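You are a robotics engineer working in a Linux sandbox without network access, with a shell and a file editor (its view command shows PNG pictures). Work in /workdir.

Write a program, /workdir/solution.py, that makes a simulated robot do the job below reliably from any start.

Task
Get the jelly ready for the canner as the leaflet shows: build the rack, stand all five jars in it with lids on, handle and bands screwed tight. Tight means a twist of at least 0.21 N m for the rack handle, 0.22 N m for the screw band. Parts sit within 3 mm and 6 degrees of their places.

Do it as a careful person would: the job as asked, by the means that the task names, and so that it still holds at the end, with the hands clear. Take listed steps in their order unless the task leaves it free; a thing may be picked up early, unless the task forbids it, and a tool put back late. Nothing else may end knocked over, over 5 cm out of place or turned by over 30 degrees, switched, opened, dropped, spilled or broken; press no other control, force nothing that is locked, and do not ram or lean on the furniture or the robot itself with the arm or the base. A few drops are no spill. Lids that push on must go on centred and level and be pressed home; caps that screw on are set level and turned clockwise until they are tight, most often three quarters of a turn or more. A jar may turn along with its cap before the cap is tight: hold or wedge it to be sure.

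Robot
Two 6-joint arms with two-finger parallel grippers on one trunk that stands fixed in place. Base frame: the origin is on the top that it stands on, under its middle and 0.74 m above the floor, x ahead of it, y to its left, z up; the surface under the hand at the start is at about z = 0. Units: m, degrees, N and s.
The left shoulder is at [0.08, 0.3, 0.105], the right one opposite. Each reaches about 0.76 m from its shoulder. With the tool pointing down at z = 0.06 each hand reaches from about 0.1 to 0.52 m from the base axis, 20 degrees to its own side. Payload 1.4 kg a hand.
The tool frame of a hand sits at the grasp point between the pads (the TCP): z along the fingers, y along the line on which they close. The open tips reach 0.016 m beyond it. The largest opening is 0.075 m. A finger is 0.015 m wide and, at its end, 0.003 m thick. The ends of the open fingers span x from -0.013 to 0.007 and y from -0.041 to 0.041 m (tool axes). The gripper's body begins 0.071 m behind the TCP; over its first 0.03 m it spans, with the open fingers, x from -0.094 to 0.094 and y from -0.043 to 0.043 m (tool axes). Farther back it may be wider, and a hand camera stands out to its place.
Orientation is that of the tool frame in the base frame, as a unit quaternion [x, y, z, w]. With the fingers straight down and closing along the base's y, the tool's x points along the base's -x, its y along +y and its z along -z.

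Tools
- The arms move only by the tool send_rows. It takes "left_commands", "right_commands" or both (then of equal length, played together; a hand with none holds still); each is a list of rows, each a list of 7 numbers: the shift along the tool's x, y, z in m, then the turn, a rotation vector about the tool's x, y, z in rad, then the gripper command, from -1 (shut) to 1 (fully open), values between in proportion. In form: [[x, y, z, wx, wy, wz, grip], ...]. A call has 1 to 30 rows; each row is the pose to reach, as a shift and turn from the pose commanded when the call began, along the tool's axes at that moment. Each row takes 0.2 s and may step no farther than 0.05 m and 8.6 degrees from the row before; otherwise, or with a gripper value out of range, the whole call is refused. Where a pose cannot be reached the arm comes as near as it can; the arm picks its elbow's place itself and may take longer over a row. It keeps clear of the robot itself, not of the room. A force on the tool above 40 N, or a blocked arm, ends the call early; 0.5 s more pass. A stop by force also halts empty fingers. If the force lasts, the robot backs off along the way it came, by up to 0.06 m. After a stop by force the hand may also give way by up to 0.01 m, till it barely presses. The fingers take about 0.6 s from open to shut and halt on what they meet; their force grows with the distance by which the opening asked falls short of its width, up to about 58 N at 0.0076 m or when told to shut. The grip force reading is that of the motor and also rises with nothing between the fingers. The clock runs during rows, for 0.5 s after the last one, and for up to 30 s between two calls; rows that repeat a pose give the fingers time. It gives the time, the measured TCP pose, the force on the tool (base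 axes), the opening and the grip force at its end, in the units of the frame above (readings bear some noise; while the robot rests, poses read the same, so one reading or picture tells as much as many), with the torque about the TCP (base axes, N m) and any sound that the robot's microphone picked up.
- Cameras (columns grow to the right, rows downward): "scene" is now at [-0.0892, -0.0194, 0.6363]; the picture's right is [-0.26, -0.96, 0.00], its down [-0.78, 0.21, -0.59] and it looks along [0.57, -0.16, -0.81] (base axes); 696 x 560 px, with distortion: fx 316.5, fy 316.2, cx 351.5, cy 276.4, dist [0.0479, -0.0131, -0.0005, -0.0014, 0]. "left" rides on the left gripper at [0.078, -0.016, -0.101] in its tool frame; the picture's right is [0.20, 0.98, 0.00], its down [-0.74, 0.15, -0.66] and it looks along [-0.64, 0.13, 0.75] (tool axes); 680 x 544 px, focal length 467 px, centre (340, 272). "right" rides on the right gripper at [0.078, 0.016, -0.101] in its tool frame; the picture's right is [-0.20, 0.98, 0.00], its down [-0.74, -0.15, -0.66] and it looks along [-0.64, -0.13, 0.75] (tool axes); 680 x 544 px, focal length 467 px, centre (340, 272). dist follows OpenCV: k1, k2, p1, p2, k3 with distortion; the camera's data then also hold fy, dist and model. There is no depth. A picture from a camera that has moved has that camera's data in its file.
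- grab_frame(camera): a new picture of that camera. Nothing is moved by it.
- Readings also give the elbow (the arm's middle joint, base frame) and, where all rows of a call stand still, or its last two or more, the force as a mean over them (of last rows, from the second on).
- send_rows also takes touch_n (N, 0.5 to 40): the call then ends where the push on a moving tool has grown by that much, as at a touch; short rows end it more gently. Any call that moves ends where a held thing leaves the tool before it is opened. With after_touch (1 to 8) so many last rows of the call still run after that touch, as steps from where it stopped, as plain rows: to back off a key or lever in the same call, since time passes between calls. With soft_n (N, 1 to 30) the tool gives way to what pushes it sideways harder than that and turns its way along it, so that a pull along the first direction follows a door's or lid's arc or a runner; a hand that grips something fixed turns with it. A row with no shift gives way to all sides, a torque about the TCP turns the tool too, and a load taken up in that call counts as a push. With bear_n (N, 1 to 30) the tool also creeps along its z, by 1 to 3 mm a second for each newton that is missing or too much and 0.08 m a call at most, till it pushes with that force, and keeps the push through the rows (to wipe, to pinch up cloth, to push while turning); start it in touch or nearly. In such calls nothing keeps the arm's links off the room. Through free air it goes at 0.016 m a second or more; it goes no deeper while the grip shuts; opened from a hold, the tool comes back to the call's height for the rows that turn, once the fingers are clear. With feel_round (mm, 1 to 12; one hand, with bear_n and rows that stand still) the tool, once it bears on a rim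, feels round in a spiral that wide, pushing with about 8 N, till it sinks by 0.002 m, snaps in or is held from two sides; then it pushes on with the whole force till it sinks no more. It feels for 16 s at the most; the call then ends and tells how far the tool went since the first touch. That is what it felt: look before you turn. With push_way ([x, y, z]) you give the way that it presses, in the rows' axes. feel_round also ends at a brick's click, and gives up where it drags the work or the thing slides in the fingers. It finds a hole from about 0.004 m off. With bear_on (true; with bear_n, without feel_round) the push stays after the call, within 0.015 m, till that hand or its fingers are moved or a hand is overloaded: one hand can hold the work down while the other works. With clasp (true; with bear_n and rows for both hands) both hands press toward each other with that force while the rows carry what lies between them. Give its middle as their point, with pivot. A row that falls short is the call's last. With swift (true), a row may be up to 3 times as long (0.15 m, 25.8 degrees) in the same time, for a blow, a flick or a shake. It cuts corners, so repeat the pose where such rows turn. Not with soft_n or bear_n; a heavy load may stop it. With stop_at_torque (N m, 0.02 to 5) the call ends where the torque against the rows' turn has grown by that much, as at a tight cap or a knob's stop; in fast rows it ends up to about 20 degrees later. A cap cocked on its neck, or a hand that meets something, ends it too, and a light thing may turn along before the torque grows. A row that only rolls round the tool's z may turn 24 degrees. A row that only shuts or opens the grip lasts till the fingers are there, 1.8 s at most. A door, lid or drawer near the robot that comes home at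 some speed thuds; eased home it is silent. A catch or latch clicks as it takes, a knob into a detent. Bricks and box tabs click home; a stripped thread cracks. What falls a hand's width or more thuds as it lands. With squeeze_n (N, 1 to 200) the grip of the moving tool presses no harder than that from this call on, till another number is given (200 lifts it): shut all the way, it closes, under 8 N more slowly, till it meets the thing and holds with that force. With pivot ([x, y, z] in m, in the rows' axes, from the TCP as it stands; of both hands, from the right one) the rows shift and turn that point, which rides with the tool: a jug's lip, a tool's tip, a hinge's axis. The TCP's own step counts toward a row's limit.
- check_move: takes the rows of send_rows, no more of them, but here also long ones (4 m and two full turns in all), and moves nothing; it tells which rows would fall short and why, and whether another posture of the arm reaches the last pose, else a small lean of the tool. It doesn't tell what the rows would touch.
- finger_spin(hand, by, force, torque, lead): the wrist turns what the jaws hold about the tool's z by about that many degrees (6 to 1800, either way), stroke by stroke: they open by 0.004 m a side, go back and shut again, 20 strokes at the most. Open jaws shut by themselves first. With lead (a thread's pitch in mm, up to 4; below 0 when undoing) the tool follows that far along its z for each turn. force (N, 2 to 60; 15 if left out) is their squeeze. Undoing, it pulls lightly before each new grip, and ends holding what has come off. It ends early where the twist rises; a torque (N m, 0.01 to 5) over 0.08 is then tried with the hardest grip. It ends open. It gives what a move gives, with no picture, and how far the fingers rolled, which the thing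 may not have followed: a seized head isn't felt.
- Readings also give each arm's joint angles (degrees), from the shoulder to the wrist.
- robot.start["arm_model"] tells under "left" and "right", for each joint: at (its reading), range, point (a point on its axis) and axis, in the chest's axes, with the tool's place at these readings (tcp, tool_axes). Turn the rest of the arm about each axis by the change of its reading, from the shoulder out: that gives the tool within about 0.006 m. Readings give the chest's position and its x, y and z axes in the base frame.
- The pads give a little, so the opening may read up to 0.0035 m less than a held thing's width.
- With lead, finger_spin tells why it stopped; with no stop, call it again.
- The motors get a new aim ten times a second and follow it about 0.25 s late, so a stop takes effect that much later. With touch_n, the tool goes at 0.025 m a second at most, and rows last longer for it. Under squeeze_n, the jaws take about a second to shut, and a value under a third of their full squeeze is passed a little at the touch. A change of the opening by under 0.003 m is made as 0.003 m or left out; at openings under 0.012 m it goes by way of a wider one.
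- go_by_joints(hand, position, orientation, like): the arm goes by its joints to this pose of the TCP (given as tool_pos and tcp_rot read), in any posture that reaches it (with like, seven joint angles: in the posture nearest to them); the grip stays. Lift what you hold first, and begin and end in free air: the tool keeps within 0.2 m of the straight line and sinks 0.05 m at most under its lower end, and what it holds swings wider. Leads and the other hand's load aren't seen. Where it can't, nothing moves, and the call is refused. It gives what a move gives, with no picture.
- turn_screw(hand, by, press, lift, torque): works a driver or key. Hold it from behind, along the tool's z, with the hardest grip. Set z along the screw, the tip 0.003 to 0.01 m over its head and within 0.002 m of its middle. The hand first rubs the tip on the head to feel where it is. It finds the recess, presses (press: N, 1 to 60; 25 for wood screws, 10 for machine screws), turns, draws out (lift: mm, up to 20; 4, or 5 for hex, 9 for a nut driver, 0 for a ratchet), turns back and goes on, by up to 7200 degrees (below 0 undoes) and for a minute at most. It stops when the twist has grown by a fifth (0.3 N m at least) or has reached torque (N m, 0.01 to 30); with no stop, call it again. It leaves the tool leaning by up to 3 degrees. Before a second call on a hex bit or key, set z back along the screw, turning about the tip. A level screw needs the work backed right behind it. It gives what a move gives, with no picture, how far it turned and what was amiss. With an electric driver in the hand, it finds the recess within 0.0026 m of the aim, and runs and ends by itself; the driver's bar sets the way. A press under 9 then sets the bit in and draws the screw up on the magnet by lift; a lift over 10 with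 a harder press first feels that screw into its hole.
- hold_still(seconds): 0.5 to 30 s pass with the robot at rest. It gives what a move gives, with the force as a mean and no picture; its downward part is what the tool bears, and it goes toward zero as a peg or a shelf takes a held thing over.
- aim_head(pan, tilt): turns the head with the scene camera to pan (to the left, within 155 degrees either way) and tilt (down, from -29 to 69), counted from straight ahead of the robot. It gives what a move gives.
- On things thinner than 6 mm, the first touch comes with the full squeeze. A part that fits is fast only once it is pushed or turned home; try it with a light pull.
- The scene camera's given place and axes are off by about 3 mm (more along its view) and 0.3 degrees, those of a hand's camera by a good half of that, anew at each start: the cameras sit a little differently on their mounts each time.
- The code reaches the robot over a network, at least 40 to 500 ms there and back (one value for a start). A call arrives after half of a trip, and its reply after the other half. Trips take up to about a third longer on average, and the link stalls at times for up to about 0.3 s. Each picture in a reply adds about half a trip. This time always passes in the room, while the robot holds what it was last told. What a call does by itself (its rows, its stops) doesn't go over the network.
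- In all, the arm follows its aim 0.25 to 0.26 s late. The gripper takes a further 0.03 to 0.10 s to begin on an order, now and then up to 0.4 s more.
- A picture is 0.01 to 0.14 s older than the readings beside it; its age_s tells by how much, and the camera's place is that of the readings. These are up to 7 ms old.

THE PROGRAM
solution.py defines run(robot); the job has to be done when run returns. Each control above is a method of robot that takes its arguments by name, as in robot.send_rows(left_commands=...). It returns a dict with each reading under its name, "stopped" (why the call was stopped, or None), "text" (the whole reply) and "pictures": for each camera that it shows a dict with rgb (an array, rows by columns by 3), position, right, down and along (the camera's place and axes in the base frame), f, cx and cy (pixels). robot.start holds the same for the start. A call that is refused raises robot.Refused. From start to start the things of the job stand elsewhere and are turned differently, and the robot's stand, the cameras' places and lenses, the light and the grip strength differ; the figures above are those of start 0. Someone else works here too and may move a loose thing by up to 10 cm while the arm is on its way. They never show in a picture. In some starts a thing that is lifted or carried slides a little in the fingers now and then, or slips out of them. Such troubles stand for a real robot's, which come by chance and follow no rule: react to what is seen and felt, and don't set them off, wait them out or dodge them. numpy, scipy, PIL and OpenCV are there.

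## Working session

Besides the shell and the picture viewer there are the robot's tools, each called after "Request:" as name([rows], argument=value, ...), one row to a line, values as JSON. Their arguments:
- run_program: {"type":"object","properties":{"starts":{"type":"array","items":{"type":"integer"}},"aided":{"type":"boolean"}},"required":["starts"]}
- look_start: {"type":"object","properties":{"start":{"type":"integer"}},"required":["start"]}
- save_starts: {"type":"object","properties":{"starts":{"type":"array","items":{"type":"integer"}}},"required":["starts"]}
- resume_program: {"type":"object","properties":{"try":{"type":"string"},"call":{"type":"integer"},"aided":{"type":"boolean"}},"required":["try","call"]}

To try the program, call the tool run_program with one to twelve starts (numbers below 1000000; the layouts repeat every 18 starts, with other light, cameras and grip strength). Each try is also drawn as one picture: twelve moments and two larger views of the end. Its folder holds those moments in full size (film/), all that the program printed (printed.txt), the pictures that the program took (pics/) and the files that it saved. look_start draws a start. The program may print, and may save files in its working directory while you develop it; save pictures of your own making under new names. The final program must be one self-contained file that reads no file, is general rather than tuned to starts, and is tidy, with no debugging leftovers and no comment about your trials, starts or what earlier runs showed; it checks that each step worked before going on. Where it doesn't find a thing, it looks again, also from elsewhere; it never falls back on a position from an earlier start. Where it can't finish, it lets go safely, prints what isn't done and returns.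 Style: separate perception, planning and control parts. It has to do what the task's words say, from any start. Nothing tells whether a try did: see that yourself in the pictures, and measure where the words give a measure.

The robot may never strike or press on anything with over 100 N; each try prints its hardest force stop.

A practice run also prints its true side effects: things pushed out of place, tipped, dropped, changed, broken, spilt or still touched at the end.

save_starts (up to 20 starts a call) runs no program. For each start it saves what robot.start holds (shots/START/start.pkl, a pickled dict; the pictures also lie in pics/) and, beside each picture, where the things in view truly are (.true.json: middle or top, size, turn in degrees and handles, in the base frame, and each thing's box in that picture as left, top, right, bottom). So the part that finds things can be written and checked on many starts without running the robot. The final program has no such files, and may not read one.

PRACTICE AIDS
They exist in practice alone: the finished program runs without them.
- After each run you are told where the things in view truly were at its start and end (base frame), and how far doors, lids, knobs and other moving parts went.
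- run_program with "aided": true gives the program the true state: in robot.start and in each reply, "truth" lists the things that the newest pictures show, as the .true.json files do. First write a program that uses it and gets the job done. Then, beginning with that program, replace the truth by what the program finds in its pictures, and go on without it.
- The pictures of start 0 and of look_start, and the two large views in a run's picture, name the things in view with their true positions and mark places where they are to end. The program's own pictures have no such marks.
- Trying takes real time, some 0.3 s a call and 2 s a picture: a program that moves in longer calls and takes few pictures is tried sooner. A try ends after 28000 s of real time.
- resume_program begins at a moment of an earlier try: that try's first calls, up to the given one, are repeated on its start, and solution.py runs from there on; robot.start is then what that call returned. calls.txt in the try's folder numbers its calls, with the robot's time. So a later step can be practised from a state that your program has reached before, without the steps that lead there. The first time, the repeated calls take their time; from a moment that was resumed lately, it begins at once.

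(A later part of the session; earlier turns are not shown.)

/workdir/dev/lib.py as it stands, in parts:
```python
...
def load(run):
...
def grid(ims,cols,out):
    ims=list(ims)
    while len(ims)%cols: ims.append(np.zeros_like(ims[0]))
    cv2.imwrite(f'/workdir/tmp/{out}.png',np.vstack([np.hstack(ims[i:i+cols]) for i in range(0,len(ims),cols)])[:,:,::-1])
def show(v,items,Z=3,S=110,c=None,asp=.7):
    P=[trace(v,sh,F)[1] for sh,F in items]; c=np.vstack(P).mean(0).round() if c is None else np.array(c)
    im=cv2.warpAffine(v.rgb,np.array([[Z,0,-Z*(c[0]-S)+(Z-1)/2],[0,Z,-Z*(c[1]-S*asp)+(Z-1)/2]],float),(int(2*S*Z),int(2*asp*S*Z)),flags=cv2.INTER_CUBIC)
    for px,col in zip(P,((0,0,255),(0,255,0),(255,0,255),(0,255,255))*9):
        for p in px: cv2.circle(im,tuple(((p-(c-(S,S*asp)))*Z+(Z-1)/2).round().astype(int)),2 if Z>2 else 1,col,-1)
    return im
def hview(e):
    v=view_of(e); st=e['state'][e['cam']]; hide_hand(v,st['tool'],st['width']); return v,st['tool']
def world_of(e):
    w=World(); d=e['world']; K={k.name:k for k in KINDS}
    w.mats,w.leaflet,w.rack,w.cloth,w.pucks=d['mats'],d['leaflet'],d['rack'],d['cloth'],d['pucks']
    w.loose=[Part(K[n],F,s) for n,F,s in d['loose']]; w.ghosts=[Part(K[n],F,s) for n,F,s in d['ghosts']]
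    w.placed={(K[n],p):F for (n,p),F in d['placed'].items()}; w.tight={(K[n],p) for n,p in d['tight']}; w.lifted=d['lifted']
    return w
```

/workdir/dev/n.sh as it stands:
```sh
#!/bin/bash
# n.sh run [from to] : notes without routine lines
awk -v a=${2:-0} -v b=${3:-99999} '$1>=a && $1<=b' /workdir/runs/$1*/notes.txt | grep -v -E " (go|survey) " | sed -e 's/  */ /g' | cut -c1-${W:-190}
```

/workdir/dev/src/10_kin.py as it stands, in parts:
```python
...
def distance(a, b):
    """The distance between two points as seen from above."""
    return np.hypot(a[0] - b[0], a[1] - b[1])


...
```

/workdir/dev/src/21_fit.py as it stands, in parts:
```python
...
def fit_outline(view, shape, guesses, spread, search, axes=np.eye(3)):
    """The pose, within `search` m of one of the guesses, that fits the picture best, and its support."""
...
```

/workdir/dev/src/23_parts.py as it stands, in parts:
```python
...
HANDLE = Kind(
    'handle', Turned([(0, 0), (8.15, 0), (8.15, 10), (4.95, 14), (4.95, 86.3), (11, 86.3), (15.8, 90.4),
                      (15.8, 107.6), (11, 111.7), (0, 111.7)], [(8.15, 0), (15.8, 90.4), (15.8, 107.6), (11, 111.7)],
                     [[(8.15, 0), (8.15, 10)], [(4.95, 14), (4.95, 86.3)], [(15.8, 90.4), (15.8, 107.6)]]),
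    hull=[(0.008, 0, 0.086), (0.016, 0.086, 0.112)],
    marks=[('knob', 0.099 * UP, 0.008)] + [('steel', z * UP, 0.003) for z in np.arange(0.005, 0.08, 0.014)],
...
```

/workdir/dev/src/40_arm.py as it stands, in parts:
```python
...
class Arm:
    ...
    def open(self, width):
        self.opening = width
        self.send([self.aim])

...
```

Request:
run_program(starts=[0,1,2,5], aided=true)

```text
start 0: the program ran to its end; ended at 621 s after 258 calls; force stops 0; side effects: none; picture: runs/037_start0/film.png
truly, at the start (base frame, m): canning rack plate middle [0.323, -0.193, 0.026], turned 8.0 degrees; rack spacer middle [0.484, -0.102, 0.013], turned -142.0 degrees; jar divider middle [0.406, -0.475, 0.015], turned -90.0 degrees; small jelly jar middle [0.472, 0.203, 0.039], turned -90.0 degrees; flat jar lid middle [0.397, 0.027, 0.019], turned -90.0 degrees; small jelly jar middle [0.472, 0.115, 0.039], turned -90.0 degrees; flat jar lid middle [0.322, 0.203, 0.019], turned -90.0 degrees; small jelly jar middle [0.495, 0.01, 0.039], turned 158.0 degrees; flat jar lid middle [0.322, 0.115, 0.019], turned -90.0 degrees; small jelly jar middle [0.397, 0.203, 0.039], turned -90.0 degrees; flat jar lid middle [0.322, 0.027, 0.019], turned -90.0 degrees; small jelly jar middle [0.397, 0.115, 0.039], turned -90.0 degrees; flat jar lid middle [0.247, 0.203, 0.019], turned -90.0 degrees; screw band middle [0.141, 0.092, 0.007], turned 70.0 degrees; screw band middle [0.147, 0.004, 0.007], turned -56.0 degrees; screw band middle [0.254, -0.546, 0.015], turned 3.0 degrees
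truly, at the end (base frame, m): canning rack plate middle [0.323, -0.194, 0.026], turned 8.0 degrees; rack spacer middle [0.323, -0.194, 0.019], turned -122.0 degrees; jar divider middle [0.329, -0.19, 0.039], turned -62.0 degrees; small jelly jar middle [0.472, 0.203, 0.039], turned -90.0 degrees; flat jar lid middle [0.397, 0.027, 0.019], turned -90.0 degrees; small jelly jar middle [0.472, 0.115, 0.039], turned -90.0 degrees; flat jar lid middle [0.322, 0.203, 0.019], turned -90.0 degrees; small jelly jar middle [0.495, 0.01, 0.039], turned 158.0 degrees; flat jar lid middle [0.322, 0.115, 0.019], turned -90.0 degrees; small jelly jar middle [0.397, 0.203, 0.039], turned -90.0 degrees; flat jar lid middle [0.322, 0.027, 0.019], turned -90.0 degrees; small jelly jar middle [0.397, 0.115, 0.039], turned -90.0 degrees; flat jar lid middle [0.247, 0.203, 0.019], turned -90.0 degrees; rack handle middle [0.421, -0.595, 0.021], turned 85.0 degrees; screw band middle [0.141, 0.092, 0.007], turned 70.0 degrees; screw band middle [0.147, 0.004, 0.007], turned -56.0 degrees
Setback: the handle is not where it was.
Setback: the handle is not where it was.
Setback: no handle is within reach.
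Setback: the handle is not where it was.
Setback: no handle is within reach.
Setback: the handle is not where it was.
Not done: 1 of 1 handles not in the rack; 5 of 5 jars not in the rack; 5 of 5 lids not in the rack; 5 of 5 bands not in the rack.
t=621 calls=258 pics=85 real=767

start 1: the program ran to its end; ended at 2391 s after 1361 calls; force stops 0; side effects: none; picture: runs/037_start1/film.png
truly, at the start (base frame, m): canning rack plate middle [0.372, 0.178, 0.026], turned -161.0 degrees; rack spacer middle [0.378, 0.031, 0.009], turned -1.0 degrees; jar divider middle [0.406, -0.125, 0.015], turned -90.0 degrees; small jelly jar middle [0.505, 0.567, 0.039], turned 130.0 degrees; flat jar lid middle [0.397, 0.377, 0.019], turned -90.0 degrees; small jelly jar middle [0.486, 0.477, 0.039], turned 59.0 degrees; flat jar lid middle [0.322, 0.553, 0.019], turned -90.0 degrees; small jelly jar middle [0.472, 0.377, 0.039], turned -90.0 degrees; flat jar lid middle [0.322, 0.465, 0.019], turned -90.0 degrees; small jelly jar middle [0.397, 0.553, 0.039], turned -90.0 degrees; flat jar lid middle [0.322, 0.377, 0.019], turned -90.0 degrees; small jelly jar middle [0.397, 0.465, 0.039], turned -90.0 degrees; flat jar lid middle [0.247, 0.553, 0.019], turned -90.0 degrees; rack handle middle [0.433, -0.268, 0.016], turned -108.0 degrees; screw band middle [0.25, 0.431, 0.015], turned 164.0 degrees; screw band middle [0.254, 0.352, 0.015], turned -176.0 degrees
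truly, at the end (base frame, m): canning rack plate middle [0.372, 0.174, 0.026], turned -160.0 degrees; jar divider middle [0.379, 0.174, 0.039], turned -97.0 degrees; small jelly jar middle [0.325, 0.218, 0.037], turned 88.0 degrees; flat jar lid middle [0.219, 0.181, 0.026], turned -40.0 degrees; small jelly jar middle [0.386, 0.11, 0.037], turned 29.0 degrees; flat jar lid middle [0.322, 0.553, 0.019], turned -90.0 degrees; small jelly jar middle [0.438, 0.168, 0.037], turned -68.0 degrees; flat jar lid middle [0.434, 0.166, 0.069], turned -132.0 degrees; small jelly jar middle [0.315, 0.142, 0.037], turned -108.0 degrees; flat jar lid middle [0.322, 0.377, 0.019], turned -90.0 degrees; small jelly jar middle [0.238, 0.205, 0.026], turned -40.0 degrees; flat jar lid middle [0.247, 0.553, 0.019], turned -90.0 degrees; rack handle middle [0.372, 0.174, 0.103], turned 77.0 degrees; screw band middle [0.25, 0.431, 0.015], turned 164.0 degrees; screw band middle [0.254, 0.352, 0.015], turned -176.0 degrees; screw band middle [0.129, -0.191, 0.007], turned -146.0 degrees
Setback: the left arm was stopped: stopped in row 6 (left hand): the held thing left the tool; the commanded pose is now the measured one.
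Setback: the lid doesn't go into its place.
solution.py:1516: RuntimeWarning: invalid value encountered in arccos
  slant = np.arccos(-tool[2, 2]) if spot.place is None else 1.5 * np.radians(lean)
Setback: the lid doesn't show in the fingers.
Setback: the lid doesn't show in the fingers.
Setback: the lid doesn't show in the fingers.
Setback: the lid doesn't show in the fingers.
Setback: the lid doesn't show in the fingers.
Setback: the lid doesn't show in the fingers.
Setback: the right arm finds no free way.
Setback: the right arm finds no free way.
Setback: the right arm finds no free way.
Setback: the right arm finds no free way.
Setback: the left arm was stopped: stopped in row 11 (left hand): the held thing left the tool; the commanded pose is now the measured one.
Setback: the fingers missed the band.
Not done: 4 of 5 lids not in the rack; 4 of 5 bands not in the rack; a band not tight; a jar not back in its ring.
t=2390 calls=1361 pics=220 real=4771

start 2: the program ran to its end; ended at 3820 s after 2067 calls; force stops 0; side effects: none; picture: runs/037_start2/film.png
truly, at the start (base frame, m): canning rack plate middle [0.345, -0.128, 0.026], turned -2.0 degrees; rack spacer middle [0.394, -0.289, 0.021], turned 89.0 degrees; jar divider middle [0.396, -0.416, 0.015], turned -90.0 degrees; small jelly jar middle [0.472, 0.253, 0.039], turned -90.0 degrees; flat jar lid middle [0.397, 0.077, 0.019], turned -90.0 degrees; small jelly jar middle [0.472, 0.165, 0.039], turned -90.0 degrees; flat jar lid middle [0.322, 0.253, 0.019], turned -90.0 degrees; small jelly jar middle [0.472, 0.077, 0.039], turned -90.0 degrees; flat jar lid middle [0.322, 0.165, 0.019], turned -90.0 degrees; small jelly jar middle [0.397, 0.253, 0.039], turned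 -90.0 degrees; flat jar lid middle [0.322, 0.077, 0.019], turned -90.0 degrees; small jelly jar middle [0.397, 0.165, 0.039], turned -90.0 degrees; flat jar lid middle [0.247, 0.253, 0.019], turned -90.0 degrees; rack handle middle [0.476, -0.528, 0.064], turned -90.0 degrees; screw band middle [0.199, 0.17, 0.012], turned 175.0 degrees; screw band middle [0.15, 0.085, 0.007], turned -103.0 degrees
truly, at the end (base frame, m): canning rack plate middle [0.345, -0.126, 0.026], turned 0.0 degrees; rack spacer middle [0.345, -0.126, 0.019], turned 127.0 degrees; jar divider middle [0.351, -0.124, 0.039], turned -71.0 degrees; small jelly jar middle [0.282, -0.104, 0.037], turned -2.0 degrees; flat jar lid middle [0.305, -0.181, 0.067], turned 20.0 degrees; small jelly jar middle [0.407, -0.104, 0.037], turned -64.0 degrees; flat jar lid middle [0.351, 0.237, 0.01], turned -60.0 degrees; small jelly jar middle [0.305, -0.18, 0.037], turned 10.0 degrees; flat jar lid middle [0.315, 0.176, 0.016], turned -129.0 degrees; small jelly jar middle [0.384, -0.177, 0.037], turned -124.0 degrees; flat jar lid middle [0.407, -0.105, 0.068], turned -114.0 degrees; small jelly jar middle [0.344, -0.061, 0.037], turned -101.0 degrees; flat jar lid middle [0.252, 0.223, 0.015], turned -54.0 degrees; rack handle middle [0.345, -0.126, 0.102], turned -36.0 degrees; screw band middle [0.193, 0.16, 0.013], turned 170.0 degrees; screw band middle [0.175, 0.014, 0.007], turned -113.0 degrees
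Setback: the right arm was stopped: stopped in row 4 (right hand): the held thing left the tool; the commanded pose is now the measured one.
Setback: the jar doesn't go into its place.
Setback: the jar doesn't go into its place.
Setback: the jar doesn't go into its place.
Setback: the jar doesn't go into its place.
Setback: the jar is not where it was.
Setback: the lid doesn't show in the fingers.
Setback: the lid doesn't show in the fingers.
Setback: the fingers missed the lid.
Setback: the lid is not where it was.
Setback: the fingers missed the lid.
Setback: the fingers missed the lid.
Setback: the lid is not where it was.
Setback: the lid is not where it was.
Setback: the fingers missed the lid.
Setback: the lid is not where it was.
Setback: the left arm finds no free way.
Setback: the left arm finds no free way.
Setback: the band doesn't show in the fingers.
Setback: the band doesn't show in the fingers.
solution.py:1516: RuntimeWarning: invalid value encountered in arccos
  slant = np.arccos(-tool[2, 2]) if spot.place is None else 1.5 * np.radians(lean)
Setback: the band doesn't show in the fingers.
Setback: the band doesn't show in the fingers.
Setback: the band doesn't show in the fingers.
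Setback: the band doesn't show in the fingers.
Not done: 3 of 5 lids not in the rack; 4 of 5 bands not in the rack.
t=3820 calls=2067 pics=381 real=5764

start 5: the program ran to its end; ended at 1493 s after 921 calls; force stops 0; side effects: none; picture: runs/037_start5/film.png
truly, at the start (base frame, m): canning rack plate middle [0.358, 0.164, 0.026], turned -84.0 degrees; rack spacer middle [0.502, 0.064, 0.013], turned 107.0 degrees; jar divider middle [0.406, -0.125, 0.015], turned -90.0 degrees; small jelly jar middle [0.509, 0.556, 0.039], turned -12.0 degrees; flat jar lid middle [0.397, 0.377, 0.019], turned -90.0 degrees; small jelly jar middle [0.486, 0.449, 0.039], turned -169.0 degrees; flat jar lid middle [0.322, 0.553, 0.019], turned -90.0 degrees; small jelly jar middle [0.493, 0.348, 0.039], turned -43.0 degrees; flat jar lid middle [0.322, 0.465, 0.019], turned -90.0 degrees; small jelly jar middle [0.397, 0.553, 0.039], turned -90.0 degrees; flat jar lid middle [0.322, 0.377, 0.019], turned -90.0 degrees; small jelly jar middle [0.389, 0.438, 0.039], turned 179.0 degrees; flat jar lid middle [0.247, 0.553, 0.019], turned -90.0 degrees; rack handle middle [0.335, -0.258, 0.016], turned -133.0 degrees; screw band middle [0.061, 0.549, 0.007], turned 25.0 degrees; screw band middle [0.238, 0.333, 0.015], turned 34.0 degrees
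truly, at the end (base frame, m): canning rack plate middle [0.366, 0.168, 0.026], turned 114.0 degrees; rack spacer middle [0.367, 0.168, 0.019], turned -74.0 degrees; jar divider middle [0.361, 0.165, 0.039], turned 113.0 degrees; small jelly jar middle [0.509, 0.556, 0.039], turned -12.0 degrees; flat jar lid middle [0.397, 0.377, 0.019], turned -90.0 degrees; small jelly jar middle [0.486, 0.449, 0.039], turned -169.0 degrees; flat jar lid middle [0.322, 0.553, 0.019], turned -90.0 degrees; small jelly jar middle [0.493, 0.348, 0.039], turned -43.0 degrees; flat jar lid middle [0.322, 0.465, 0.019], turned -90.0 degrees; small jelly jar middle [0.397, 0.553, 0.039], turned -90.0 degrees; flat jar lid middle [0.322, 0.377, 0.019], turned -90.0 degrees; small jelly jar middle [0.148, 0.071, 0.031], turned 88.0 degrees; flat jar lid middle [0.247, 0.553, 0.019], turned -90.0 degrees; rack handle middle [0.366, 0.168, 0.102], turned 147.0 degrees; screw band middle [0.061, 0.549, 0.007], turned 25.0 degrees; screw band middle [0.238, 0.333, 0.015], turned 34.0 degrees
Setback: the spacer lies otherwise than it seemed to.
Setback: the jar doesn't go into its place.
Setback: the jar doesn't go into its place.
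Setback: the jar doesn't go into its place.
Setback: the jar doesn't go into its place.
Setback: the jar doesn't go into its place.
Setback: the jar doesn't go into its place.
Not done: 5 of 5 jars not in the rack; 5 of 5 lids not in the rack; 5 of 5 bands not in the rack.
t=1493 calls=921 pics=119 real=2345
```

```bash
cd /workdir; dev/n.sh 037_start0 100 420
```

```text
 105 #45 p18 HOP spacer right grip0 lean10 from (488,-106,0.0 t0) to 0 (333,-185,6.0 t0) cost 0.8 q[ 24 49 -33 -25 4 23]
 114 #47 p19 locate spacer fit=0.87 (489,-89,0.1 t0) moved=(0.1 17.2 0.1|0.2 -0.0 0.0) T[spa -5,-13 z0 y-142 t0]
 117 #49 p20 locate spacer fit=0.84 (489,-88,-0.6 t0) moved=(0.6 1.1 -0.7|0.3 -0.0 0.0) T[spa -5,-14 z0 y-142 t0]
 120 #50 p20 at miss=(-0.7 -1.0 1.2|0.1 0.1 0.2)
 122 #51 p20 shut width=18.90
 129 #55 p21 in hand spacer fit=0.94 moved=(-0.5 0.6 -1.6|-0.4 -0.3 0.1)
 129 #55 p21 plate n=37 moved=(-0.5 0.9 -1.4|0.0 0.1 0.2)
 129 #55 p21 aim miss=(0.4 0.3 0.0|-0.4 -0.4 -0.2)
 135 #58 p21 trim n=3 miss=[-0.07 -0.09]
 146 #67 p21 descend lags=[0.53 0.93 0.39 -0.82 -1.34 0.09 0.26 1.03 0.65]
 151 #69 p21 slid above=0.54
 155 #73 p22 plate n=48 moved=(-0.8 0.6 -1.5|0.1 0.1 0.2)
 155 #73 p22 racked fit=0.72 moved=(0.2 -0.7 -0.3|0.0 0.1 0.0)
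 155 #73 p22 SEATED spacer place=0 off=(-0.7 -0.1 -0.3|0.1 -0.0 0.0) T[spa -9,-10 z6 y-122 t0] T[pla -9,-10 z0 y8 t0]
 155 #74 p23 HOP divider right grip0 lean-0 from (407,-485,8.0 t0) to 0 (332,-184,32.0 t0) cost 0.7 q[-26 39 -16 -23 0 -15]
 163 #77 p24 locate divider fit=0.53 (416,-466,8.5 t0) moved=(9.2 18.5 0.5|-0.0 -0.2 0.2) T[div -10,-9 z8 y-90 t0]
 165 #79 p25 locate divider fit=0.57 (417,-467,7.7 t1) moved=(1.0 -0.9 -0.7|-0.8 0.1 0.4) T[div -11,-8 z8 y-90 t0]
 168 #80 p25 at miss=(-0.6 -0.3 -0.9|0.1 0.3 0.1)
 170 #81 p25 shut width=24.60
 178 #85 p26 in hand divider fit=0.49 moved=(-1.6 1.0 -0.2|0.0 -0.6 -0.6)
 178 #85 p26 plate n=30 moved=(1.6 -1.8 -1.5|-0.1 0.0 -0.3)
 178 #85 p26 aim miss=(1.0 -4.6 -0.0|-0.9 0.2 -0.8)
 180 #87 p27 in hand divider fit=0.50 moved=(-0.1 -0.1 0.3|0.4 -0.0 -0.0)
 180 #87 p27 plate n=29 moved=(-1.5 0.5 -1.2|-0.0 0.0 0.1)
 180 #87 p27 aim miss=(-0.8 1.2 -0.0|0.3 0.0 0.2)
 195 #95 p27 trim n=8 miss=[-0.42 -0.20]
 203 #101 p27 descend lags=[-1.0 0.1 -1.5 -0.0 1.4 2.8]
 206 #104 p28 in hand divider fit=0.52 moved=(-0.0 0.0 -0.1|0.0 0.0 -0.2)
 206 #104 p28 plate n=29 moved=(-0.3 0.7 -2.1|-0.0 0.2 0.1)
 206 #104 p28 aim miss=(0.3 1.1 0.0|0.2 -0.3 0.1)
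 216 #109 p28 trim n=5 miss=[-0.41 0.18]
 227 #118 p28 descend lags=[-0.35 0.77 0.92 -1.58 -0.20 -0.97 0.18 0.03 0.37]
 230 #120 p28 slid above=0.63
 235 #124 p29 plate n=32 moved=(0.6 -1.9 -2.2|-0.0 0.4 -0.4)
 235 #124 p29 racked fit=0.47 moved=(0.0 0.7 -0.3|0.1 -0.2 0.1)
 235 #124 p29 SEATED divider place=0 off=(0.7 -0.2 -0.3|-0.2 -0.1 0.1) T[div -3,-4 z32 y-62 t0] T[pla -9,-8 z0 y8 t0]
 235 #125 p30 HOP handle right grip1 lean-60 from (479,-589,22.4 t91) to None (220,-306,0.0 t0) cost 9.8 q[-42 24 14 -70 -17 -59]
 248 #127 p31 locate handle fit=0.28 (501,-573,23.9 t90) moved=(21.3 16.0 1.5|-0.4 1.6 -3.4) T[han -25,-9 z-5 y85 t85]
 248 #127 p31 SETBACK the handle is not where it was take:1921 < install:2226 < persist:2353
 343 #163 p46 HOP handle right grip1 lean-60 from (497,-569,22.0 t91) to None (220,-306,0.0 t0) cost 9.3 q[-42 36 -11 -43 -25 -53]
 355 #165 p47 locate handle fit=0.39 (497,-569,22.8 t90) moved=(-0.3 -0.4 0.9|-0.1 0.4 -0.9) T[han -22,-12 z-5 y85 t85]
 355 #165 p47 SETBACK the handle is not where it was take:1921 < install:2226 < persist:2353
```

```bash
cd /workdir; grep -h calibrated runs/037*/notes.txt | cut -c1-200; cat >> dev/lib.py <<'EOF'
def note(*a,**k): pass
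def loose_of(w,kind,near=None):
    ps=[p for p in w.loose if p.kind is kind]
    return ps[0] if near is None else min(ps,key=lambda p:distance(p.middle,near))
def tru(e,name): return [(t['centre'],t['yaw'],t['tilt']) for t in e['truth'] if name in t['name']]
EOF
cat > tmp/a.py <<'EOF'
exec(open('/workdir/dev/lib.py').read())
ims=[]
log,P=load('037_start0')
for n in (31,47):
    e=P[n]; v,T=hview(e); w=world_of(e); p=loose_of(w,HANDLE)
    F,fit=fit_outline(v,HANDLE.shape,[p.frame],(.01,.01,.003,.04,.04,.15),.02)
    print(fit,tru(e,'handle'))
    ims.append(show(v,[(HANDLE.shape,p.frame),(HANDLE.shape,F)],1.4,340,(340,272),.8))
grid(ims,2,'out')
EOF
python3 tmp/a.py
```

```text
   91 #38 p14 calibrated errors=[0.81 1.40 0.22 1.55 0.62 0.89 0.87 0.89 0.28 0.30 0.22 0.35 0.43] moved=[9.3 11.3] T[pla -10,-8 z0 y8 t0]
   84 #38 p15 calibrated errors=[1.22 0.77 0.64 0.23 0.39 0.98 0.29 0.50 0.74 1.32 0.44 0.89 0.42] moved=[2.6 3.0] T[pla -7,-1 z0 y-161 t0]
   86 #40 p15 calibrated errors=[0.25 0.45 0.43 0.48 0.68 0.72 0.23 0.54 0.25 0.25 0.32 0.53 0.56 0.37] moved=[-3.0 -3.3] T[pla +1,+2 z0 y-2 t0]
   84 #39 p15 calibrated errors=[0.94 0.42 0.12 0.47 0.17 0.13 0.33 0.42 0.38 0.50 0.75 1.36 0.71 0.16] moved=[0.49 -0.43] T[pla +0,+4 z0 y-84 t0]
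0.2834222441715142 [([0.421, -0.595, 0.021], 85.0, 85)]
0.394765993534005 [([0.421, -0.595, 0.021], 85.0, 85)]
```

View /workdir/tmp/out.png

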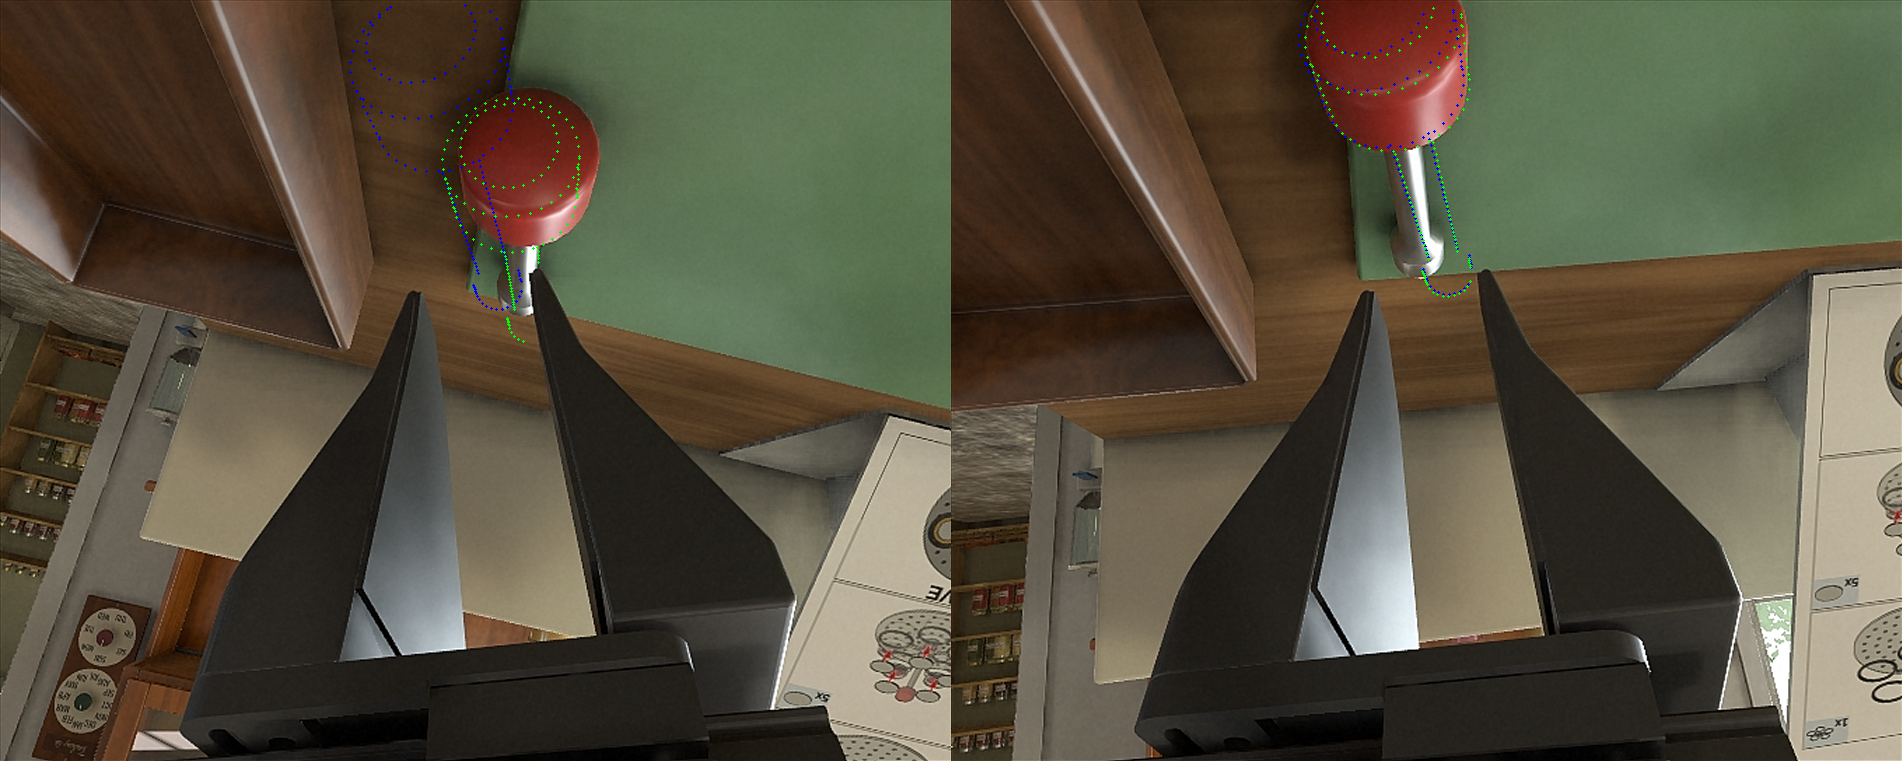

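```bash
cd /workdir; W=150 dev/n.sh 037_start5 200 900 | grep -v -E "trim|at miss|shut|plate n|in hand divider"
```

```text
 200 #106 p32 aim miss=(2.5 -1.1 0.0|-0.3 -0.5 0.1)
 202 #108 p33 aim miss=(2.4 -0.9 0.0|-0.1 -0.5 0.2)
 216 #120 p33 descend lags=[-1.7 -2.1 -2.0 -0.7 -0.8 0.4 -1.9 -0.8 -1.9]
 219 #122 p33 slid above=-0.51
 223 #126 p34 racked fit=0.57 moved=(-0.2 0.3 -0.2|0.1 0.1 -0.2)
 223 #126 p34 SEATED divider place=0 off=(-0.4 -0.1 -0.2|-0.1 0.2 -0.2) T[div +6,+5 z32 y-85 t0] T[pla +0,+4 z0 y-84 t0]
 223 #127 p35 HOP handle right grip1 lean-60 from (380,-232,21.8 t90) to None (280,-18,8.0 t0) cost 10.4 q[ 11 -16 53 -69 -1 -21]
 245 #131 p36 locate handle fit=0.61 (373,-237,21.0 t91) moved=(-6.7 -5.2 -0.8|0.5 -0.8 2.3) T[han +11,+7 z-3 y-61 t91]
 247 #133 p37 locate handle fit=0.59 (376,-236,19.4 t91) moved=(3.2 1.6 -1.6|-0.1 0.2 0.1) T[han +7,+5 z-3 y-61 t91]
 263 #139 p38 in hand handle fit=0.47 moved=(-1.9 0.3 -1.2|-0.0 -1.8 -0.1)
 263 #139 p38 in hand handle fit=0.45 moved=(-0.2 0.0 -0.7|0.1 -0.7 0.2)
 275 #150 p38 descend lags=[1.7 -0.1 0.9 -0.6 0.9 2.0 1.5 3.1 4.4 5.8]
 275 #150 p38 set down (277,-18,7.3 t1) T[han +2,+4 z8 y-64 t1]
 279 #154 p39 HOP handle left grip0 lean10 from (280,-18,8.0 t0) to 0 (357,160,46.0 t0) cost 0.1 q[-56 26 -15 -21 1 4]
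 301 #161 p40 locate handle fit=0.58 (279,-15,7.8 t0) moved=(-0.5 3.1 -0.2|0.2 0.2 0.0) T[han +1,+2 z8 y-64 t0]
 303 #163 p41 locate handle fit=0.62 (280,-16,8.2 t0) moved=(0.3 -0.2 0.3|0.1 0.2 0.0) T[han +1,+3 z8 y-64 t0]
 313 #169 p42 in hand handle fit=0.57 moved=(-0.1 -0.4 -1.6|0.1 0.8 -0.0)
 313 #169 p42 in hand handle fit=0.58 moved=(-0.1 -0.4 -1.6|0.1 0.8 -0.0)
 313 #169 p42 rack fit=0.69 moved=(0.5 -0.6 0.5|-0.1 0.2 -0.8)
 313 #169 p42 aim miss=(0.8 1.2 0.0|-0.3 -0.9 -1.0)
 333 #184 p42 descend lags=[1.0 -1.0 0.3 0.3 -1.4 0.0 1.4 2.8 4.3]
 333 #184 p42 on stud above=-3.71 T[han -1,+5 z51 y-34 t0]
 337 #187 p43 in hand handle fit=0.55 moved=(4.8 -2.1 -1.6|1.1 2.5 -0.2)
 337 #187 p43 in hand handle fit=0.61 moved=(-2.5 -1.1 0.4|0.7 -1.6 -0.1)
 337 #187 p43 turned on foot=[0.2 0.3 -3.2] T[han -1,+5 z51 y-104 t0]
 341 #191 p44 racked fit=0.57 moved=(0.4 -0.7 1.8|0.6 -0.0 0.0)
 341 #191 p44 SEATED handle place=0 off=(0.8 0.1 1.8|0.2 0.5 0.0) T[han -1,+4 z51 y-104 t0] T[pla -1,+4 z0 y-84 t0]
 341 #191 p44 TURNING left deg=140.00 q=[-28.0 9.6 -2.1 -14.2 -18.9 -70.1]
 350 #195 p45 racked fit=0.60 moved=(1.5 1.1 3.2|-0.1 0.1 -0.0)
 365 #199 p45 stroke deg=139.75 z=49.17 force=[-1.9 -0.8 8.4] torque=[-0.05 -0.16 0.08] T[han -1,+3 z50 y116 t0] T[pla -2,+3 z0 y-84 t0]
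 372 #203 p46 racked fit=0.65 moved=(-0.5 0.0 -0.3|-0.2 0.2 0.0)
 386 #207 p46 stroke deg=139.63 z=48.84 force=[-1.6 -0.6 8.0] torque=[0.10 -0.05 0.08] T[han -2,+3 z50 y-23 t0] T[pla -2,+3 z0 y-84 t0]
 393 #211 p47 racked fit=0.63 moved=(-0.1 0.5 -0.5|-0.2 0.2 -0.0)
 405 #215 p47 stroke deg=139.77 z=48.35 force=[-1.2 -0.8 7.7] torque=[-0.09 -0.14 0.08] T[han -2,+3 z49 y-162 t0] T[pla -2,+3 z0 y-84 t0]
 412 #219 p48 racked fit=0.65 moved=(0.2 0.3 -0.4|-0.2 0.2 -0.0)
 423 #222 p48 stopped stopped in row 27 (left hand): the torque grew by the amount asked; the commanded pose is now the measured one force=[0.60 -0.70
 424 #223 p48 stroke deg=112.30 z=47.92 force=[-2.2 -0.2 -0.5] torque=[0.06 -0.36 0.06] T[han -2,+3 z49 y85 t0] T[pla -2,+3 z0 y-84 t0]
 431 #227 p49 racked fit=0.61 moved=(-0.2 0.2 -0.6|-0.1 0.1 0.0)
 444 #231 p49 stroke deg=139.66 z=47.30 force=[-5.0 0.2 7.0] torque=[0.04 -0.25 0.06] T[han -2,+3 z48 y-54 t0] T[pla -2,+3 z0 y-84 t0]
 451 #235 p50 racked fit=0.64 moved=(-0.6 0.2 -0.4|-0.1 0.3 0.0)
 461 #238 p50 stopped stopped in row 26 (left hand): the torque grew by the amount asked; the commanded pose is now the measured one force=[1.00 -0.70
 462 #239 p50 stroke deg=108.10 z=46.92 force=[-1.50 0.10 -0.50] torque=[0.08 -0.26 -0.03] T[han -1,+3 z48 y-162 t0] T[pla -1,+3 z0 y-84 t0]
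 468 #243 p51 racked fit=0.62 moved=(1.1 0.7 -0.3|-0.1 0.1 -0.0)
 480 #247 p51 stroke deg=139.76 z=46.61 force=[-3.4 -0.3 7.3] torque=[0.10 0.06 0.04] T[han -2,+2 z48 y58 t0] T[pla -2,+2 z0 y-84 t0]
 487 #251 p52 racked fit=0.62 moved=(-0.2 -0.6 -0.3|-0.0 0.0 -0.0)
 499 #255 p52 stroke deg=140.06 z=46.30 force=[-2.2 -1.1 8.5] torque=[0.12 -0.17 0.07] T[han -2,+3 z47 y-82 t0] T[pla -2,+3 z0 y-84 t0]
 506 #259 p53 racked fit=0.62 moved=(-0.3 0.6 -0.6|0.0 0.1 -0.0)
 520 #263 p53 stroke deg=139.59 z=45.66 force=[-1.7 -2.0 7.7] torque=[0.13 0.17 0.07] T[han -2,+2 z47 y138 t0] T[pla -2,+2 z0 y-84 t0]
 527 #267 p54 racked fit=0.63 moved=(-0.4 -0.2 -0.5|-0.1 0.2 -0.0)
 539 #271 p54 stroke deg=139.87 z=45.14 force=[-3.1 -0.7 7.2] torque=[0.02 -0.27 0.05] T[han -1,+4 z46 y-1 t0] T[pla -1,+4 z0 y-84 t0]
 546 #275 p55 racked fit=0.61 moved=(-0.4 -0.3 -0.5|-0.1 0.2 -0.0)
 561 #279 p55 stroke deg=137.51 z=44.65 force=[-4.5 0.9 6.7] torque=[-0.05 -0.32 0.43] T[han +3,+4 z46 y-131 t0] T[pla +3,+4 z0 y-165 t0]
 568 #283 p56 racked fit=0.65 moved=(4.4 1.4 0.3|-0.0 0.1 -0.0)
 580 #286 p56 stopped stopped in row 21 (left hand): the torque grew by the amount asked; the commanded pose is now the measured one force=[1.20 -1.50
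 580 #287 p56 stroke deg=83.49 z=44.92 force=[-0.70 0.30 -1.70] torque=[0.04 -0.01 0.00] T[han +5,+4 z46 y152 t0] T[pla +5,+4 z0 y120 t0]
 586 #291 p57 racked fit=0.61 moved=(5.6 -0.3 0.1|-0.1 0.1 -0.0)
 590 #294 p57 stopped stopped in row 3 (left hand): the torque grew by the amount asked; the commanded pose is now the measured one force=[0.10 -1.00 
 591 #295 p57 stroke deg=7.44 z=44.99 force=[0.20 -0.40 -1.10] torque=[-0.01 -0.01 -0.04] T[han -2,+5 z46 y147 t0] T[pla -2,+5 z0 y115 t0]
 595 #298 p57 HANDLE TIGHT total=1559.50
 595 #299 p58 rack fit=0.23 moved=(5.3 1.0 2.2|-0.1 0.3 -0.2)
 595 #299 p58 SEATED divider place=0 off=None T[div +4,+4 z32 y113 t0] T[pla +9,+7 z0 y115 t0]
 595 #300 p59 HOP jar left grip0 lean-0 from (382,428,8.0 t0) to 0 (383,100,6.0 t0) cost 0.0 q[ 21 27 -7 -20 0 1]
 601 #303 p60 locate jar fit=0.73 (393,435,8.6 t1) moved=(10.4 6.9 0.6|0.5 0.3 0.0) T[jel -4,+3 z8 y179 t0]
 603 #305 p61 locate jar fit=0.75 (393,435,8.9 t1) moved=(0.3 0.4 0.3|0.7 0.2 -0.0) T[jel -4,+3 z8 y179 t0]
 616 #312 p62 in hand jar fit=0.72 moved=(-1.7 -0.3 0.1|-0.1 -0.3 -0.0)
 616 #312 p62 rack fit=0.45 moved=(8.0 3.5 0.2|-0.2 -0.2 0.7)
 616 #312 p62 aim miss=(6.6 4.9 -0.0|0.4 0.6 0.9)
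 618 #314 p63 in hand jar fit=0.74 moved=(-0.0 -0.0 0.0|0.0 -0.0 0.0)
 618 #314 p63 rack fit=0.42 moved=(-0.2 0.2 0.1|-0.2 -0.1 -0.0)
 618 #314 p63 aim miss=(-0.6 0.1 -0.0|0.1 0.1 0.2)
 639 #329 p63 descend lags=[0.2 -1.2 0.2 0.6 2.0 3.6]
 642 #332 p64 in hand jar fit=0.73 moved=(0.1 0.0 0.0|-0.0 0.1 -0.0)
 642 #332 p64 rack fit=0.42 moved=(0.6 -0.3 -0.1|-0.3 -0.2 0.0)
 642 #332 p64 aim miss=(-0.3 0.0 0.0|-0.0 -0.3 -0.2)
 659 #344 p64 descend lags=[1.0 1.6 -0.3 0.9 2.3 3.8]
 662 #347 p65 in hand jar fit=0.74 moved=(-0.0 -0.0 0.0|0.0 -0.0 0.0)
 662 #347 p65 rack fit=0.42 moved=(0.8 0.0 0.1|-0.1 -0.4 0.2)
 662 #347 p65 aim miss=(-1.1 0.7 0.0|0.1 0.4 -0.2)
 682 #362 p65 descend lags=[2.0 0.9 1.9 1.1 2.6 3.9 5.2]
 685 #365 p66 in hand jar fit=0.73 moved=(-0.0 0.0 0.0|0.0 -0.0 0.0)
 685 #365 p66 rack fit=0.44 moved=(-0.0 0.4 0.0|-0.2 -0.3 -0.1)
 685 #365 p66 aim miss=(1.0 0.4 0.0|0.1 -0.1 -0.1)
 698 #375 p66 descend lags=[1.6 0.0 1.7 1.4 2.5 4.4 5.4]
 700 #378 p67 in hand jar fit=0.73 moved=(0.1 -0.0 0.0|-0.0 0.1 -0.0)
 700 #378 p67 rack fit=0.42 moved=(-0.2 0.2 -0.0|-0.1 -0.3 -0.0)
 700 #378 p67 aim miss=(-0.4 0.4 0.0|-0.2 -0.1 0.2)
 714 #389 p67 descend lags=[2.4 3.1 1.9 1.0 2.5 3.9 5.2 6.7]
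 721 #393 p68 in hand jar fit=0.72 moved=(-0.2 0.0 0.1|-0.0 -0.1 0.0)
 729 #400 p68 descend lags=[-1.2 -0.7 -0.2 0.1 1.6 3.0]
 729 #400 p68 set down (144,73,2.5 t0) T[jel +2,+2 z0 y89 t1]
 747 #409 p69 HOP jar left grip0 lean0 from (145,72,0.0 t0) to 2 (380,229,6.0 t0) cost 0.1 q[-70 5 23 -29 0 0]
 759 #413 p70 locate jar fit=0.72 (145,74,2.0 t0) moved=(0.4 1.9 2.0|-0.2 0.2 0.0) T[jel +1,+1 z0 y88 t0]
 761 #415 p71 locate jar fit=0.71 (145,73,2.5 t0) moved=(-0.4 -0.7 0.5|-0.4 0.0 -0.0) T[jel +2,+2 z0 y88 t0]
 774 #422 p72 in hand jar fit=0.74 moved=(-0.6 -0.2 0.9|-0.1 -1.1 -0.0)
 774 #422 p72 rack fit=0.45 moved=(0.8 0.3 -1.1|-0.0 -0.2 0.2)
 774 #422 p72 aim miss=(0.0 0.0 -0.0|-0.6 0.9 0.3)
 781 #427 p72 descend lags=[0.4 -0.7 0.8 2.2 3.6]
 784 #430 p73 in hand jar fit=0.74 moved=(0.2 -0.1 -0.1|0.1 0.1 0.0)
 784 #430 p73 rack fit=0.44 moved=(-1.4 0.7 -1.3|0.1 -0.1 0.1)
 784 #430 p73 aim miss=(-0.7 1.3 -0.0|0.1 -0.3 0.1)
 804 #444 p73 descend lags=[-0.2 -0.4 0.6 2.0 3.4]
 807 #447 p74 in hand jar fit=0.76 moved=(-0.2 0.0 0.1|-0.0 -0.1 -0.0)
 807 #447 p74 rack fit=0.41 moved=(0.9 -0.8 -0.5|-0.1 0.1 0.3)
 807 #447 p74 aim miss=(-1.1 -0.4 -0.0|-0.1 0.3 0.4)
 825 #460 p74 descend lags=[0.9 1.1 2.2 1.6 3.0 4.4]
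 828 #463 p75 in hand jar fit=0.73 moved=(-0.0 0.1 0.1|-0.1 -0.0 -0.0)
 828 #463 p75 rack fit=0.45 moved=(-0.2 -0.5 -1.2|-0.1 -0.1 0.0)
 828 #463 p75 aim miss=(1.0 -0.2 -0.0|-0.2 -0.4 -0.2)
 845 #475 p75 descend lags=[1.9 2.6 1.6 2.3 3.7 5.1]
 847 #478 p76 in hand jar fit=0.74 moved=(0.0 -0.1 -0.0|0.1 0.0 0.0)
 847 #478 p76 rack fit=0.45 moved=(-0.3 1.1 -1.0|0.1 -0.2 0.2)
 847 #478 p76 aim miss=(0.4 2.3 -0.0|0.3 -0.3 0.5)
 860 #488 p76 descend lags=[2.3 0.5 1.7 2.8 3.3 4.7 6.1]
 869 #493 p77 in hand jar fit=0.72 moved=(0.3 -0.1 -0.1|0.1 0.2 0.0)
 877 #500 p77 descend lags=[-0.1 -0.3 0.5 0.3 1.8 3.0]
 877 #500 p77 set down (145,69,2.5 t1) T[jel +1,-1 z0 y88 t0]
 895 #509 p78 HOP jar left grip0 lean0 from (145,72,0.0 t0) to 2 (379,230,6.0 t0) cost 0.1 q[-70 5 23 -29 0 0]
```

```bash
cd /workdir; W=150 dev/n.sh 037_start2 440 1000 | grep -v -E "trim|at miss|shut|in hand divider|racked fit" | cut -c1-140 | head -90
```

```text
 443 #234 p48 stroke deg=129.74 z=46.07 force=[-1.4 -2.3 7.7] torque=[-0.04 0.16 0.02] T[han +1,+0 z47 y6 t0] T[pla +1,+0 z0 y-2 t0]
 464 #242 p49 stroke deg=129.80 z=45.86 force=[0.4 -3.6 6.5] torque=[0.00 0.16 0.04] T[han +2,-0 z47 y-124 t0] T[pla +2,-0 z0 y-2 t0]
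 480 #249 p50 stopped stopped in row 20 (right hand): the torque grew by the amount asked; the commanded pose is now the measured one force=
 481 #250 p50 stroke deg=78.87 z=45.07 force=[-0.9 -2.1 0.2] torque=[0.20 -0.03 0.01] T[han +1,-0 z47 y157 t0] T[pla +1,-0 z0 y-2 t0]
 499 #257 p51 stopped stopped in row 30 (right hand): the torque grew by the amount asked; the commanded pose is now the measured one force=
 500 #258 p51 stroke deg=123.69 z=45.04 force=[-1.20 -1.50 -0.30] torque=[0.23 -0.21 0.03] T[han +1,-0 z46 y34 t0] T[pla +1,-0 z0 y-2 t0]
 516 #265 p52 stopped stopped in row 18 (right hand): the torque grew by the amount asked; the commanded pose is now the measured one force=
 517 #266 p52 stroke deg=69.64 z=44.71 force=[-1.40 -1.00 -0.50] torque=[0.09 -0.03 0.01] T[han +2,+0 z46 y-35 t0] T[pla +2,+0 z0 y-1 t0]
 528 #274 p53 stopped stopped in row 3 (right hand): the torque grew by the amount asked; the commanded pose is now the measured one force=[
 528 #275 p53 stroke deg=0.96 z=44.19 force=[-2.1 -0.9 -1.6] torque=[0.03 0.08 0.04] T[han -1,-2 z46 y-36 t0] T[pla -1,-2 z0 y0 t0]
 533 #278 p53 HANDLE TIGHT total=1381.13
 533 #279 p54 rack fit=0.61 moved=(-2.8 1.5 -0.0|0.1 -0.3 0.7)
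 533 #279 p54 SEATED divider place=0 off=(0.3 0.1 0.9|-0.1 -0.1 1.1) T[div +8,+2 z32 y-72 t0] T[pla +2,+0 z0 y0 t0]
 533 #280 p55 HOP jar left grip0 lean-10 from (400,166,8.0 t0) to 1 (342,-62,6.0 t0) cost 1.2 q[-32 28 -5 -19 -9 67]
 556 #286 p56 locate jar fit=0.69 (395,165,8.4 t0) moved=(-5.0 -1.3 0.4|0.2 0.1 -0.0) T[jel +2,+0 z8 y-90 t0]
 558 #288 p57 locate jar fit=0.75 (394,164,8.0 t0) moved=(-0.4 -0.7 -0.5|0.2 0.2 -0.0) T[jel +2,+1 z8 y-90 t0]
 572 #295 p58 in hand jar fit=0.62 moved=(-2.1 -1.5 -0.6|2.0 -0.0 0.3)
 572 #295 p58 plate n=16 moved=(-2.1 0.5 -0.6|0.3 0.1 1.5)
 572 #295 p58 aim miss=(-11.4 1.6 0.0|0.8 1.8 1.4)
 574 #297 p59 in hand jar fit=0.73 moved=(0.7 -1.1 -0.6|1.2 0.2 0.2)
 574 #297 p59 plate n=16 moved=(1.1 -1.3 0.8|-0.5 -0.3 -0.0)
 574 #297 p59 aim miss=(-0.7 -0.2 -0.0|0.3 0.4 -0.2)
 599 #315 p59 descend lags=[6.0 6.6 6.4 2.9 4.0 5.3 6.4 6.5 8.5]
 604 #319 p60 in hand jar fit=0.68 moved=(-2.7 1.5 -0.5|-1.4 -2.9 -0.2)
 604 #319 p60 rack fit=0.66 moved=(-2.2 0.3 0.3|-0.2 0.1 -0.8)
 604 #319 p60 aim miss=(-8.9 3.5 -0.0|-2.7 1.0 -1.9)
 606 #321 p61 in hand jar fit=0.68 moved=(0.7 0.5 -0.2|-0.5 0.5 -0.1)
 606 #321 p61 plate n=17 moved=(0.9 0.5 -0.5|0.1 -0.2 0.6)
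 606 #321 p61 aim miss=(-7.1 6.9 -0.0|0.9 0.2 -0.5)
 608 #323 p62 in hand jar fit=0.69 moved=(0.2 0.0 -0.1|-0.0 0.1 -0.0)
 608 #323 p62 plate n=17 moved=(-0.2 -0.5 0.1|-0.2 0.4 0.1)
 608 #323 p62 aim miss=(-6.1 3.1 0.0|0.7 0.7 -0.6)
 610 #325 p63 in hand jar fit=0.69 moved=(-0.0 0.1 0.0|-0.1 0.0 -0.0)
 610 #325 p63 plate n=18 moved=(0.3 -0.1 0.0|-0.2 0.2 0.1)
 610 #325 p63 aim miss=(-3.1 3.3 -0.0|0.5 0.5 -0.2)
 629 #338 p63 descend lags=[2.2 3.3 3.6 5.1]
 632 #341 p64 in hand jar fit=0.68 moved=(-0.2 0.1 0.0|-0.1 -0.2 -0.0)
 632 #341 p64 plate n=16 moved=(-0.6 0.5 -0.7|0.1 0.1 -0.2)
 632 #341 p64 aim miss=(-7.0 5.9 -0.0|0.6 1.0 -1.1)
 634 #343 p65 in hand jar fit=0.68 moved=(0.3 -0.1 -0.1|0.1 0.1 0.0)
 634 #343 p65 plate n=17 moved=(1.2 0.5 -0.7|0.1 -0.1 0.1)
 634 #343 p65 aim miss=(-2.4 4.4 0.0|0.6 0.3 -0.9)
 636 #345 p66 in hand jar fit=0.70 moved=(-0.1 -0.0 0.1|0.0 -0.0 0.0)
 636 #345 p66 rack fit=0.67 moved=(-1.7 -0.3 -0.6|-0.1 0.1 -1.1)
 636 #345 p66 aim miss=(-4.5 3.5 0.0|0.2 0.7 -1.9)
 638 #347 p67 in hand jar fit=0.71 moved=(-0.2 0.1 0.1|-0.1 -0.1 -0.0)
 638 #347 p67 plate n=17 moved=(0.5 -0.0 -0.5|-0.2 0.4 1.0)
 638 #347 p67 aim miss=(-4.7 4.9 -0.0|0.5 0.5 0.2)
 662 #364 p67 descend lags=[4.1 1.5 2.5 3.8 3.0 4.6 6.0 7.4]
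 665 #367 p68 in hand jar fit=0.70 moved=(0.2 -0.0 -0.0|0.0 0.1 0.0)
 665 #367 p68 plate n=16 moved=(-1.9 -1.4 0.2|-0.3 0.1 -0.2)
 665 #367 p68 aim miss=(-8.7 3.6 -0.0|0.6 1.1 -1.2)
 667 #369 p69 in hand jar fit=0.69 moved=(0.0 0.0 -0.1|-0.0 -0.0 -0.0)
 667 #369 p69 plate n=17 moved=(2.5 1.3 -0.8|0.1 0.1 0.3)
 667 #369 p69 aim miss=(-0.5 3.9 0.0|0.4 0.5 -0.3)
 669 #371 p70 in hand jar fit=0.67 moved=(-0.1 -0.0 0.1|0.0 -0.1 0.0)
 669 #371 p70 plate n=16 moved=(-0.2 0.3 -0.9|0.2 -0.1 -0.0)
 669 #371 p70 aim miss=(-5.5 5.3 0.0|0.4 0.8 -0.4)
 671 #373 p71 in hand jar fit=0.67 moved=(0.1 0.0 -0.0|-0.0 0.1 -0.0)
 671 #373 p71 plate n=17 moved=(0.3 -0.5 -0.6|0.1 0.1 -0.0)
 671 #373 p71 aim miss=(-2.6 2.2 0.0|0.4 0.3 -0.5)
 694 #389 p71 descend lags=[2.1 3.2 4.2 1.8 3.5 4.9 6.0]
 696 #392 p72 in hand jar fit=0.69 moved=(-0.1 -0.0 0.0|0.1 -0.1 0.0)
 696 #392 p72 plate n=16 moved=(-0.2 -0.1 -0.6|0.1 0.1 -0.0)
 696 #392 p72 aim miss=(-6.8 4.8 -0.0|0.7 0.9 -0.9)
 698 #394 p73 in hand jar fit=0.68 moved=(-0.0 0.0 0.0|-0.0 -0.0 -0.0)
 698 #394 p73 plate n=18 moved=(-1.6 -1.0 -0.8|0.1 0.1 -0.2)
 698 #394 p73 aim miss=(-2.6 0.9 0.0|0.2 0.4 -0.8)
 700 #396 p74 in hand jar fit=0.70 moved=(0.1 -0.0 -0.1|-0.0 0.0 0.0)
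 700 #396 p74 plate n=18 moved=(-0.5 -0.2 -0.9|0.1 -0.0 -0.1)
 700 #396 p74 aim miss=(-4.7 4.3 0.0|0.6 0.5 -0.7)
 702 #398 p75 in hand jar fit=0.74 moved=(-0.0 0.0 0.0|-0.0 -0.0 -0.0)
 702 #398 p75 plate n=16 moved=(-0.4 -0.3 0.1|-0.4 0.5 -0.1)
 702 #398 p75 aim miss=(-4.6 1.9 -0.0|0.2 0.5 -0.6)
 725 #414 p75 descend lags=[3.8 3.9 2.5 3.9 5.3 5.2 7.1]
 735 #418 p76 in hand jar fit=0.74 moved=(-0.0 -0.1 -0.1|0.1 -0.1 0.0)
 740 #422 p76 descend lags=[-4.0 -2.7 -1.1]
 740 #422 p76 set down (257,58,10.9 t3) T[jel +8,-13 z7 y-98 t3]
 756 #429 p77 HOP jar right grip0 lean10 from (250,72,8.0 t0) to 1 (336,-63,6.0 t0) cost 0.1 q[ 63 33 -17 -26 0 3]
 767 #432 p78 locate jar fit=0.77 (258,58,10.7 t0) moved=(7.9 -14.0 2.7|0.4 0.1 -0.0) T[jel +1,+1 z8 y-98 t0]
 769 #434 p79 locate jar fit=0.75 (258,58,10.4 t0) moved=(-0.1 0.0 -0.3|0.3 0.2 0.0) T[jel +1,+0 z8 y-98 t0]
 779 #440 p80 in hand jar fit=0.72 moved=(-1.2 -0.4 -1.6|0.1 -0.6 -0.0)
 779 #440 p80 rack fit=0.57 moved=(5.2 1.7 1.0|-0.2 0.0 -0.5)
 779 #440 p80 aim miss=(3.1 0.4 -0.0|-0.4 0.6 -0.7)
 781 #442 p81 in hand jar fit=0.70 moved=(-0.2 -0.1 0.1|0.0 -0.1 -0.0)
 781 #442 p81 rack fit=0.56 moved=(0.3 -0.1 0.3|-0.0 -0.2 -0.3)
 781 #442 p81 aim miss=(-0.6 1.2 0.0|-0.1 0.2 -0.1)
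 807 #460 p81 descend lags=[0.02 1.31 -0.36 1.21 0.75 1.99 0.77 0.28 0.78]
 810 #462 p81 slid above=1.68
 814 #466 p82 rack fit=0.52 moved=(-0.1 0.0 -0.3|-0.0 -0.4 -0.1)
```

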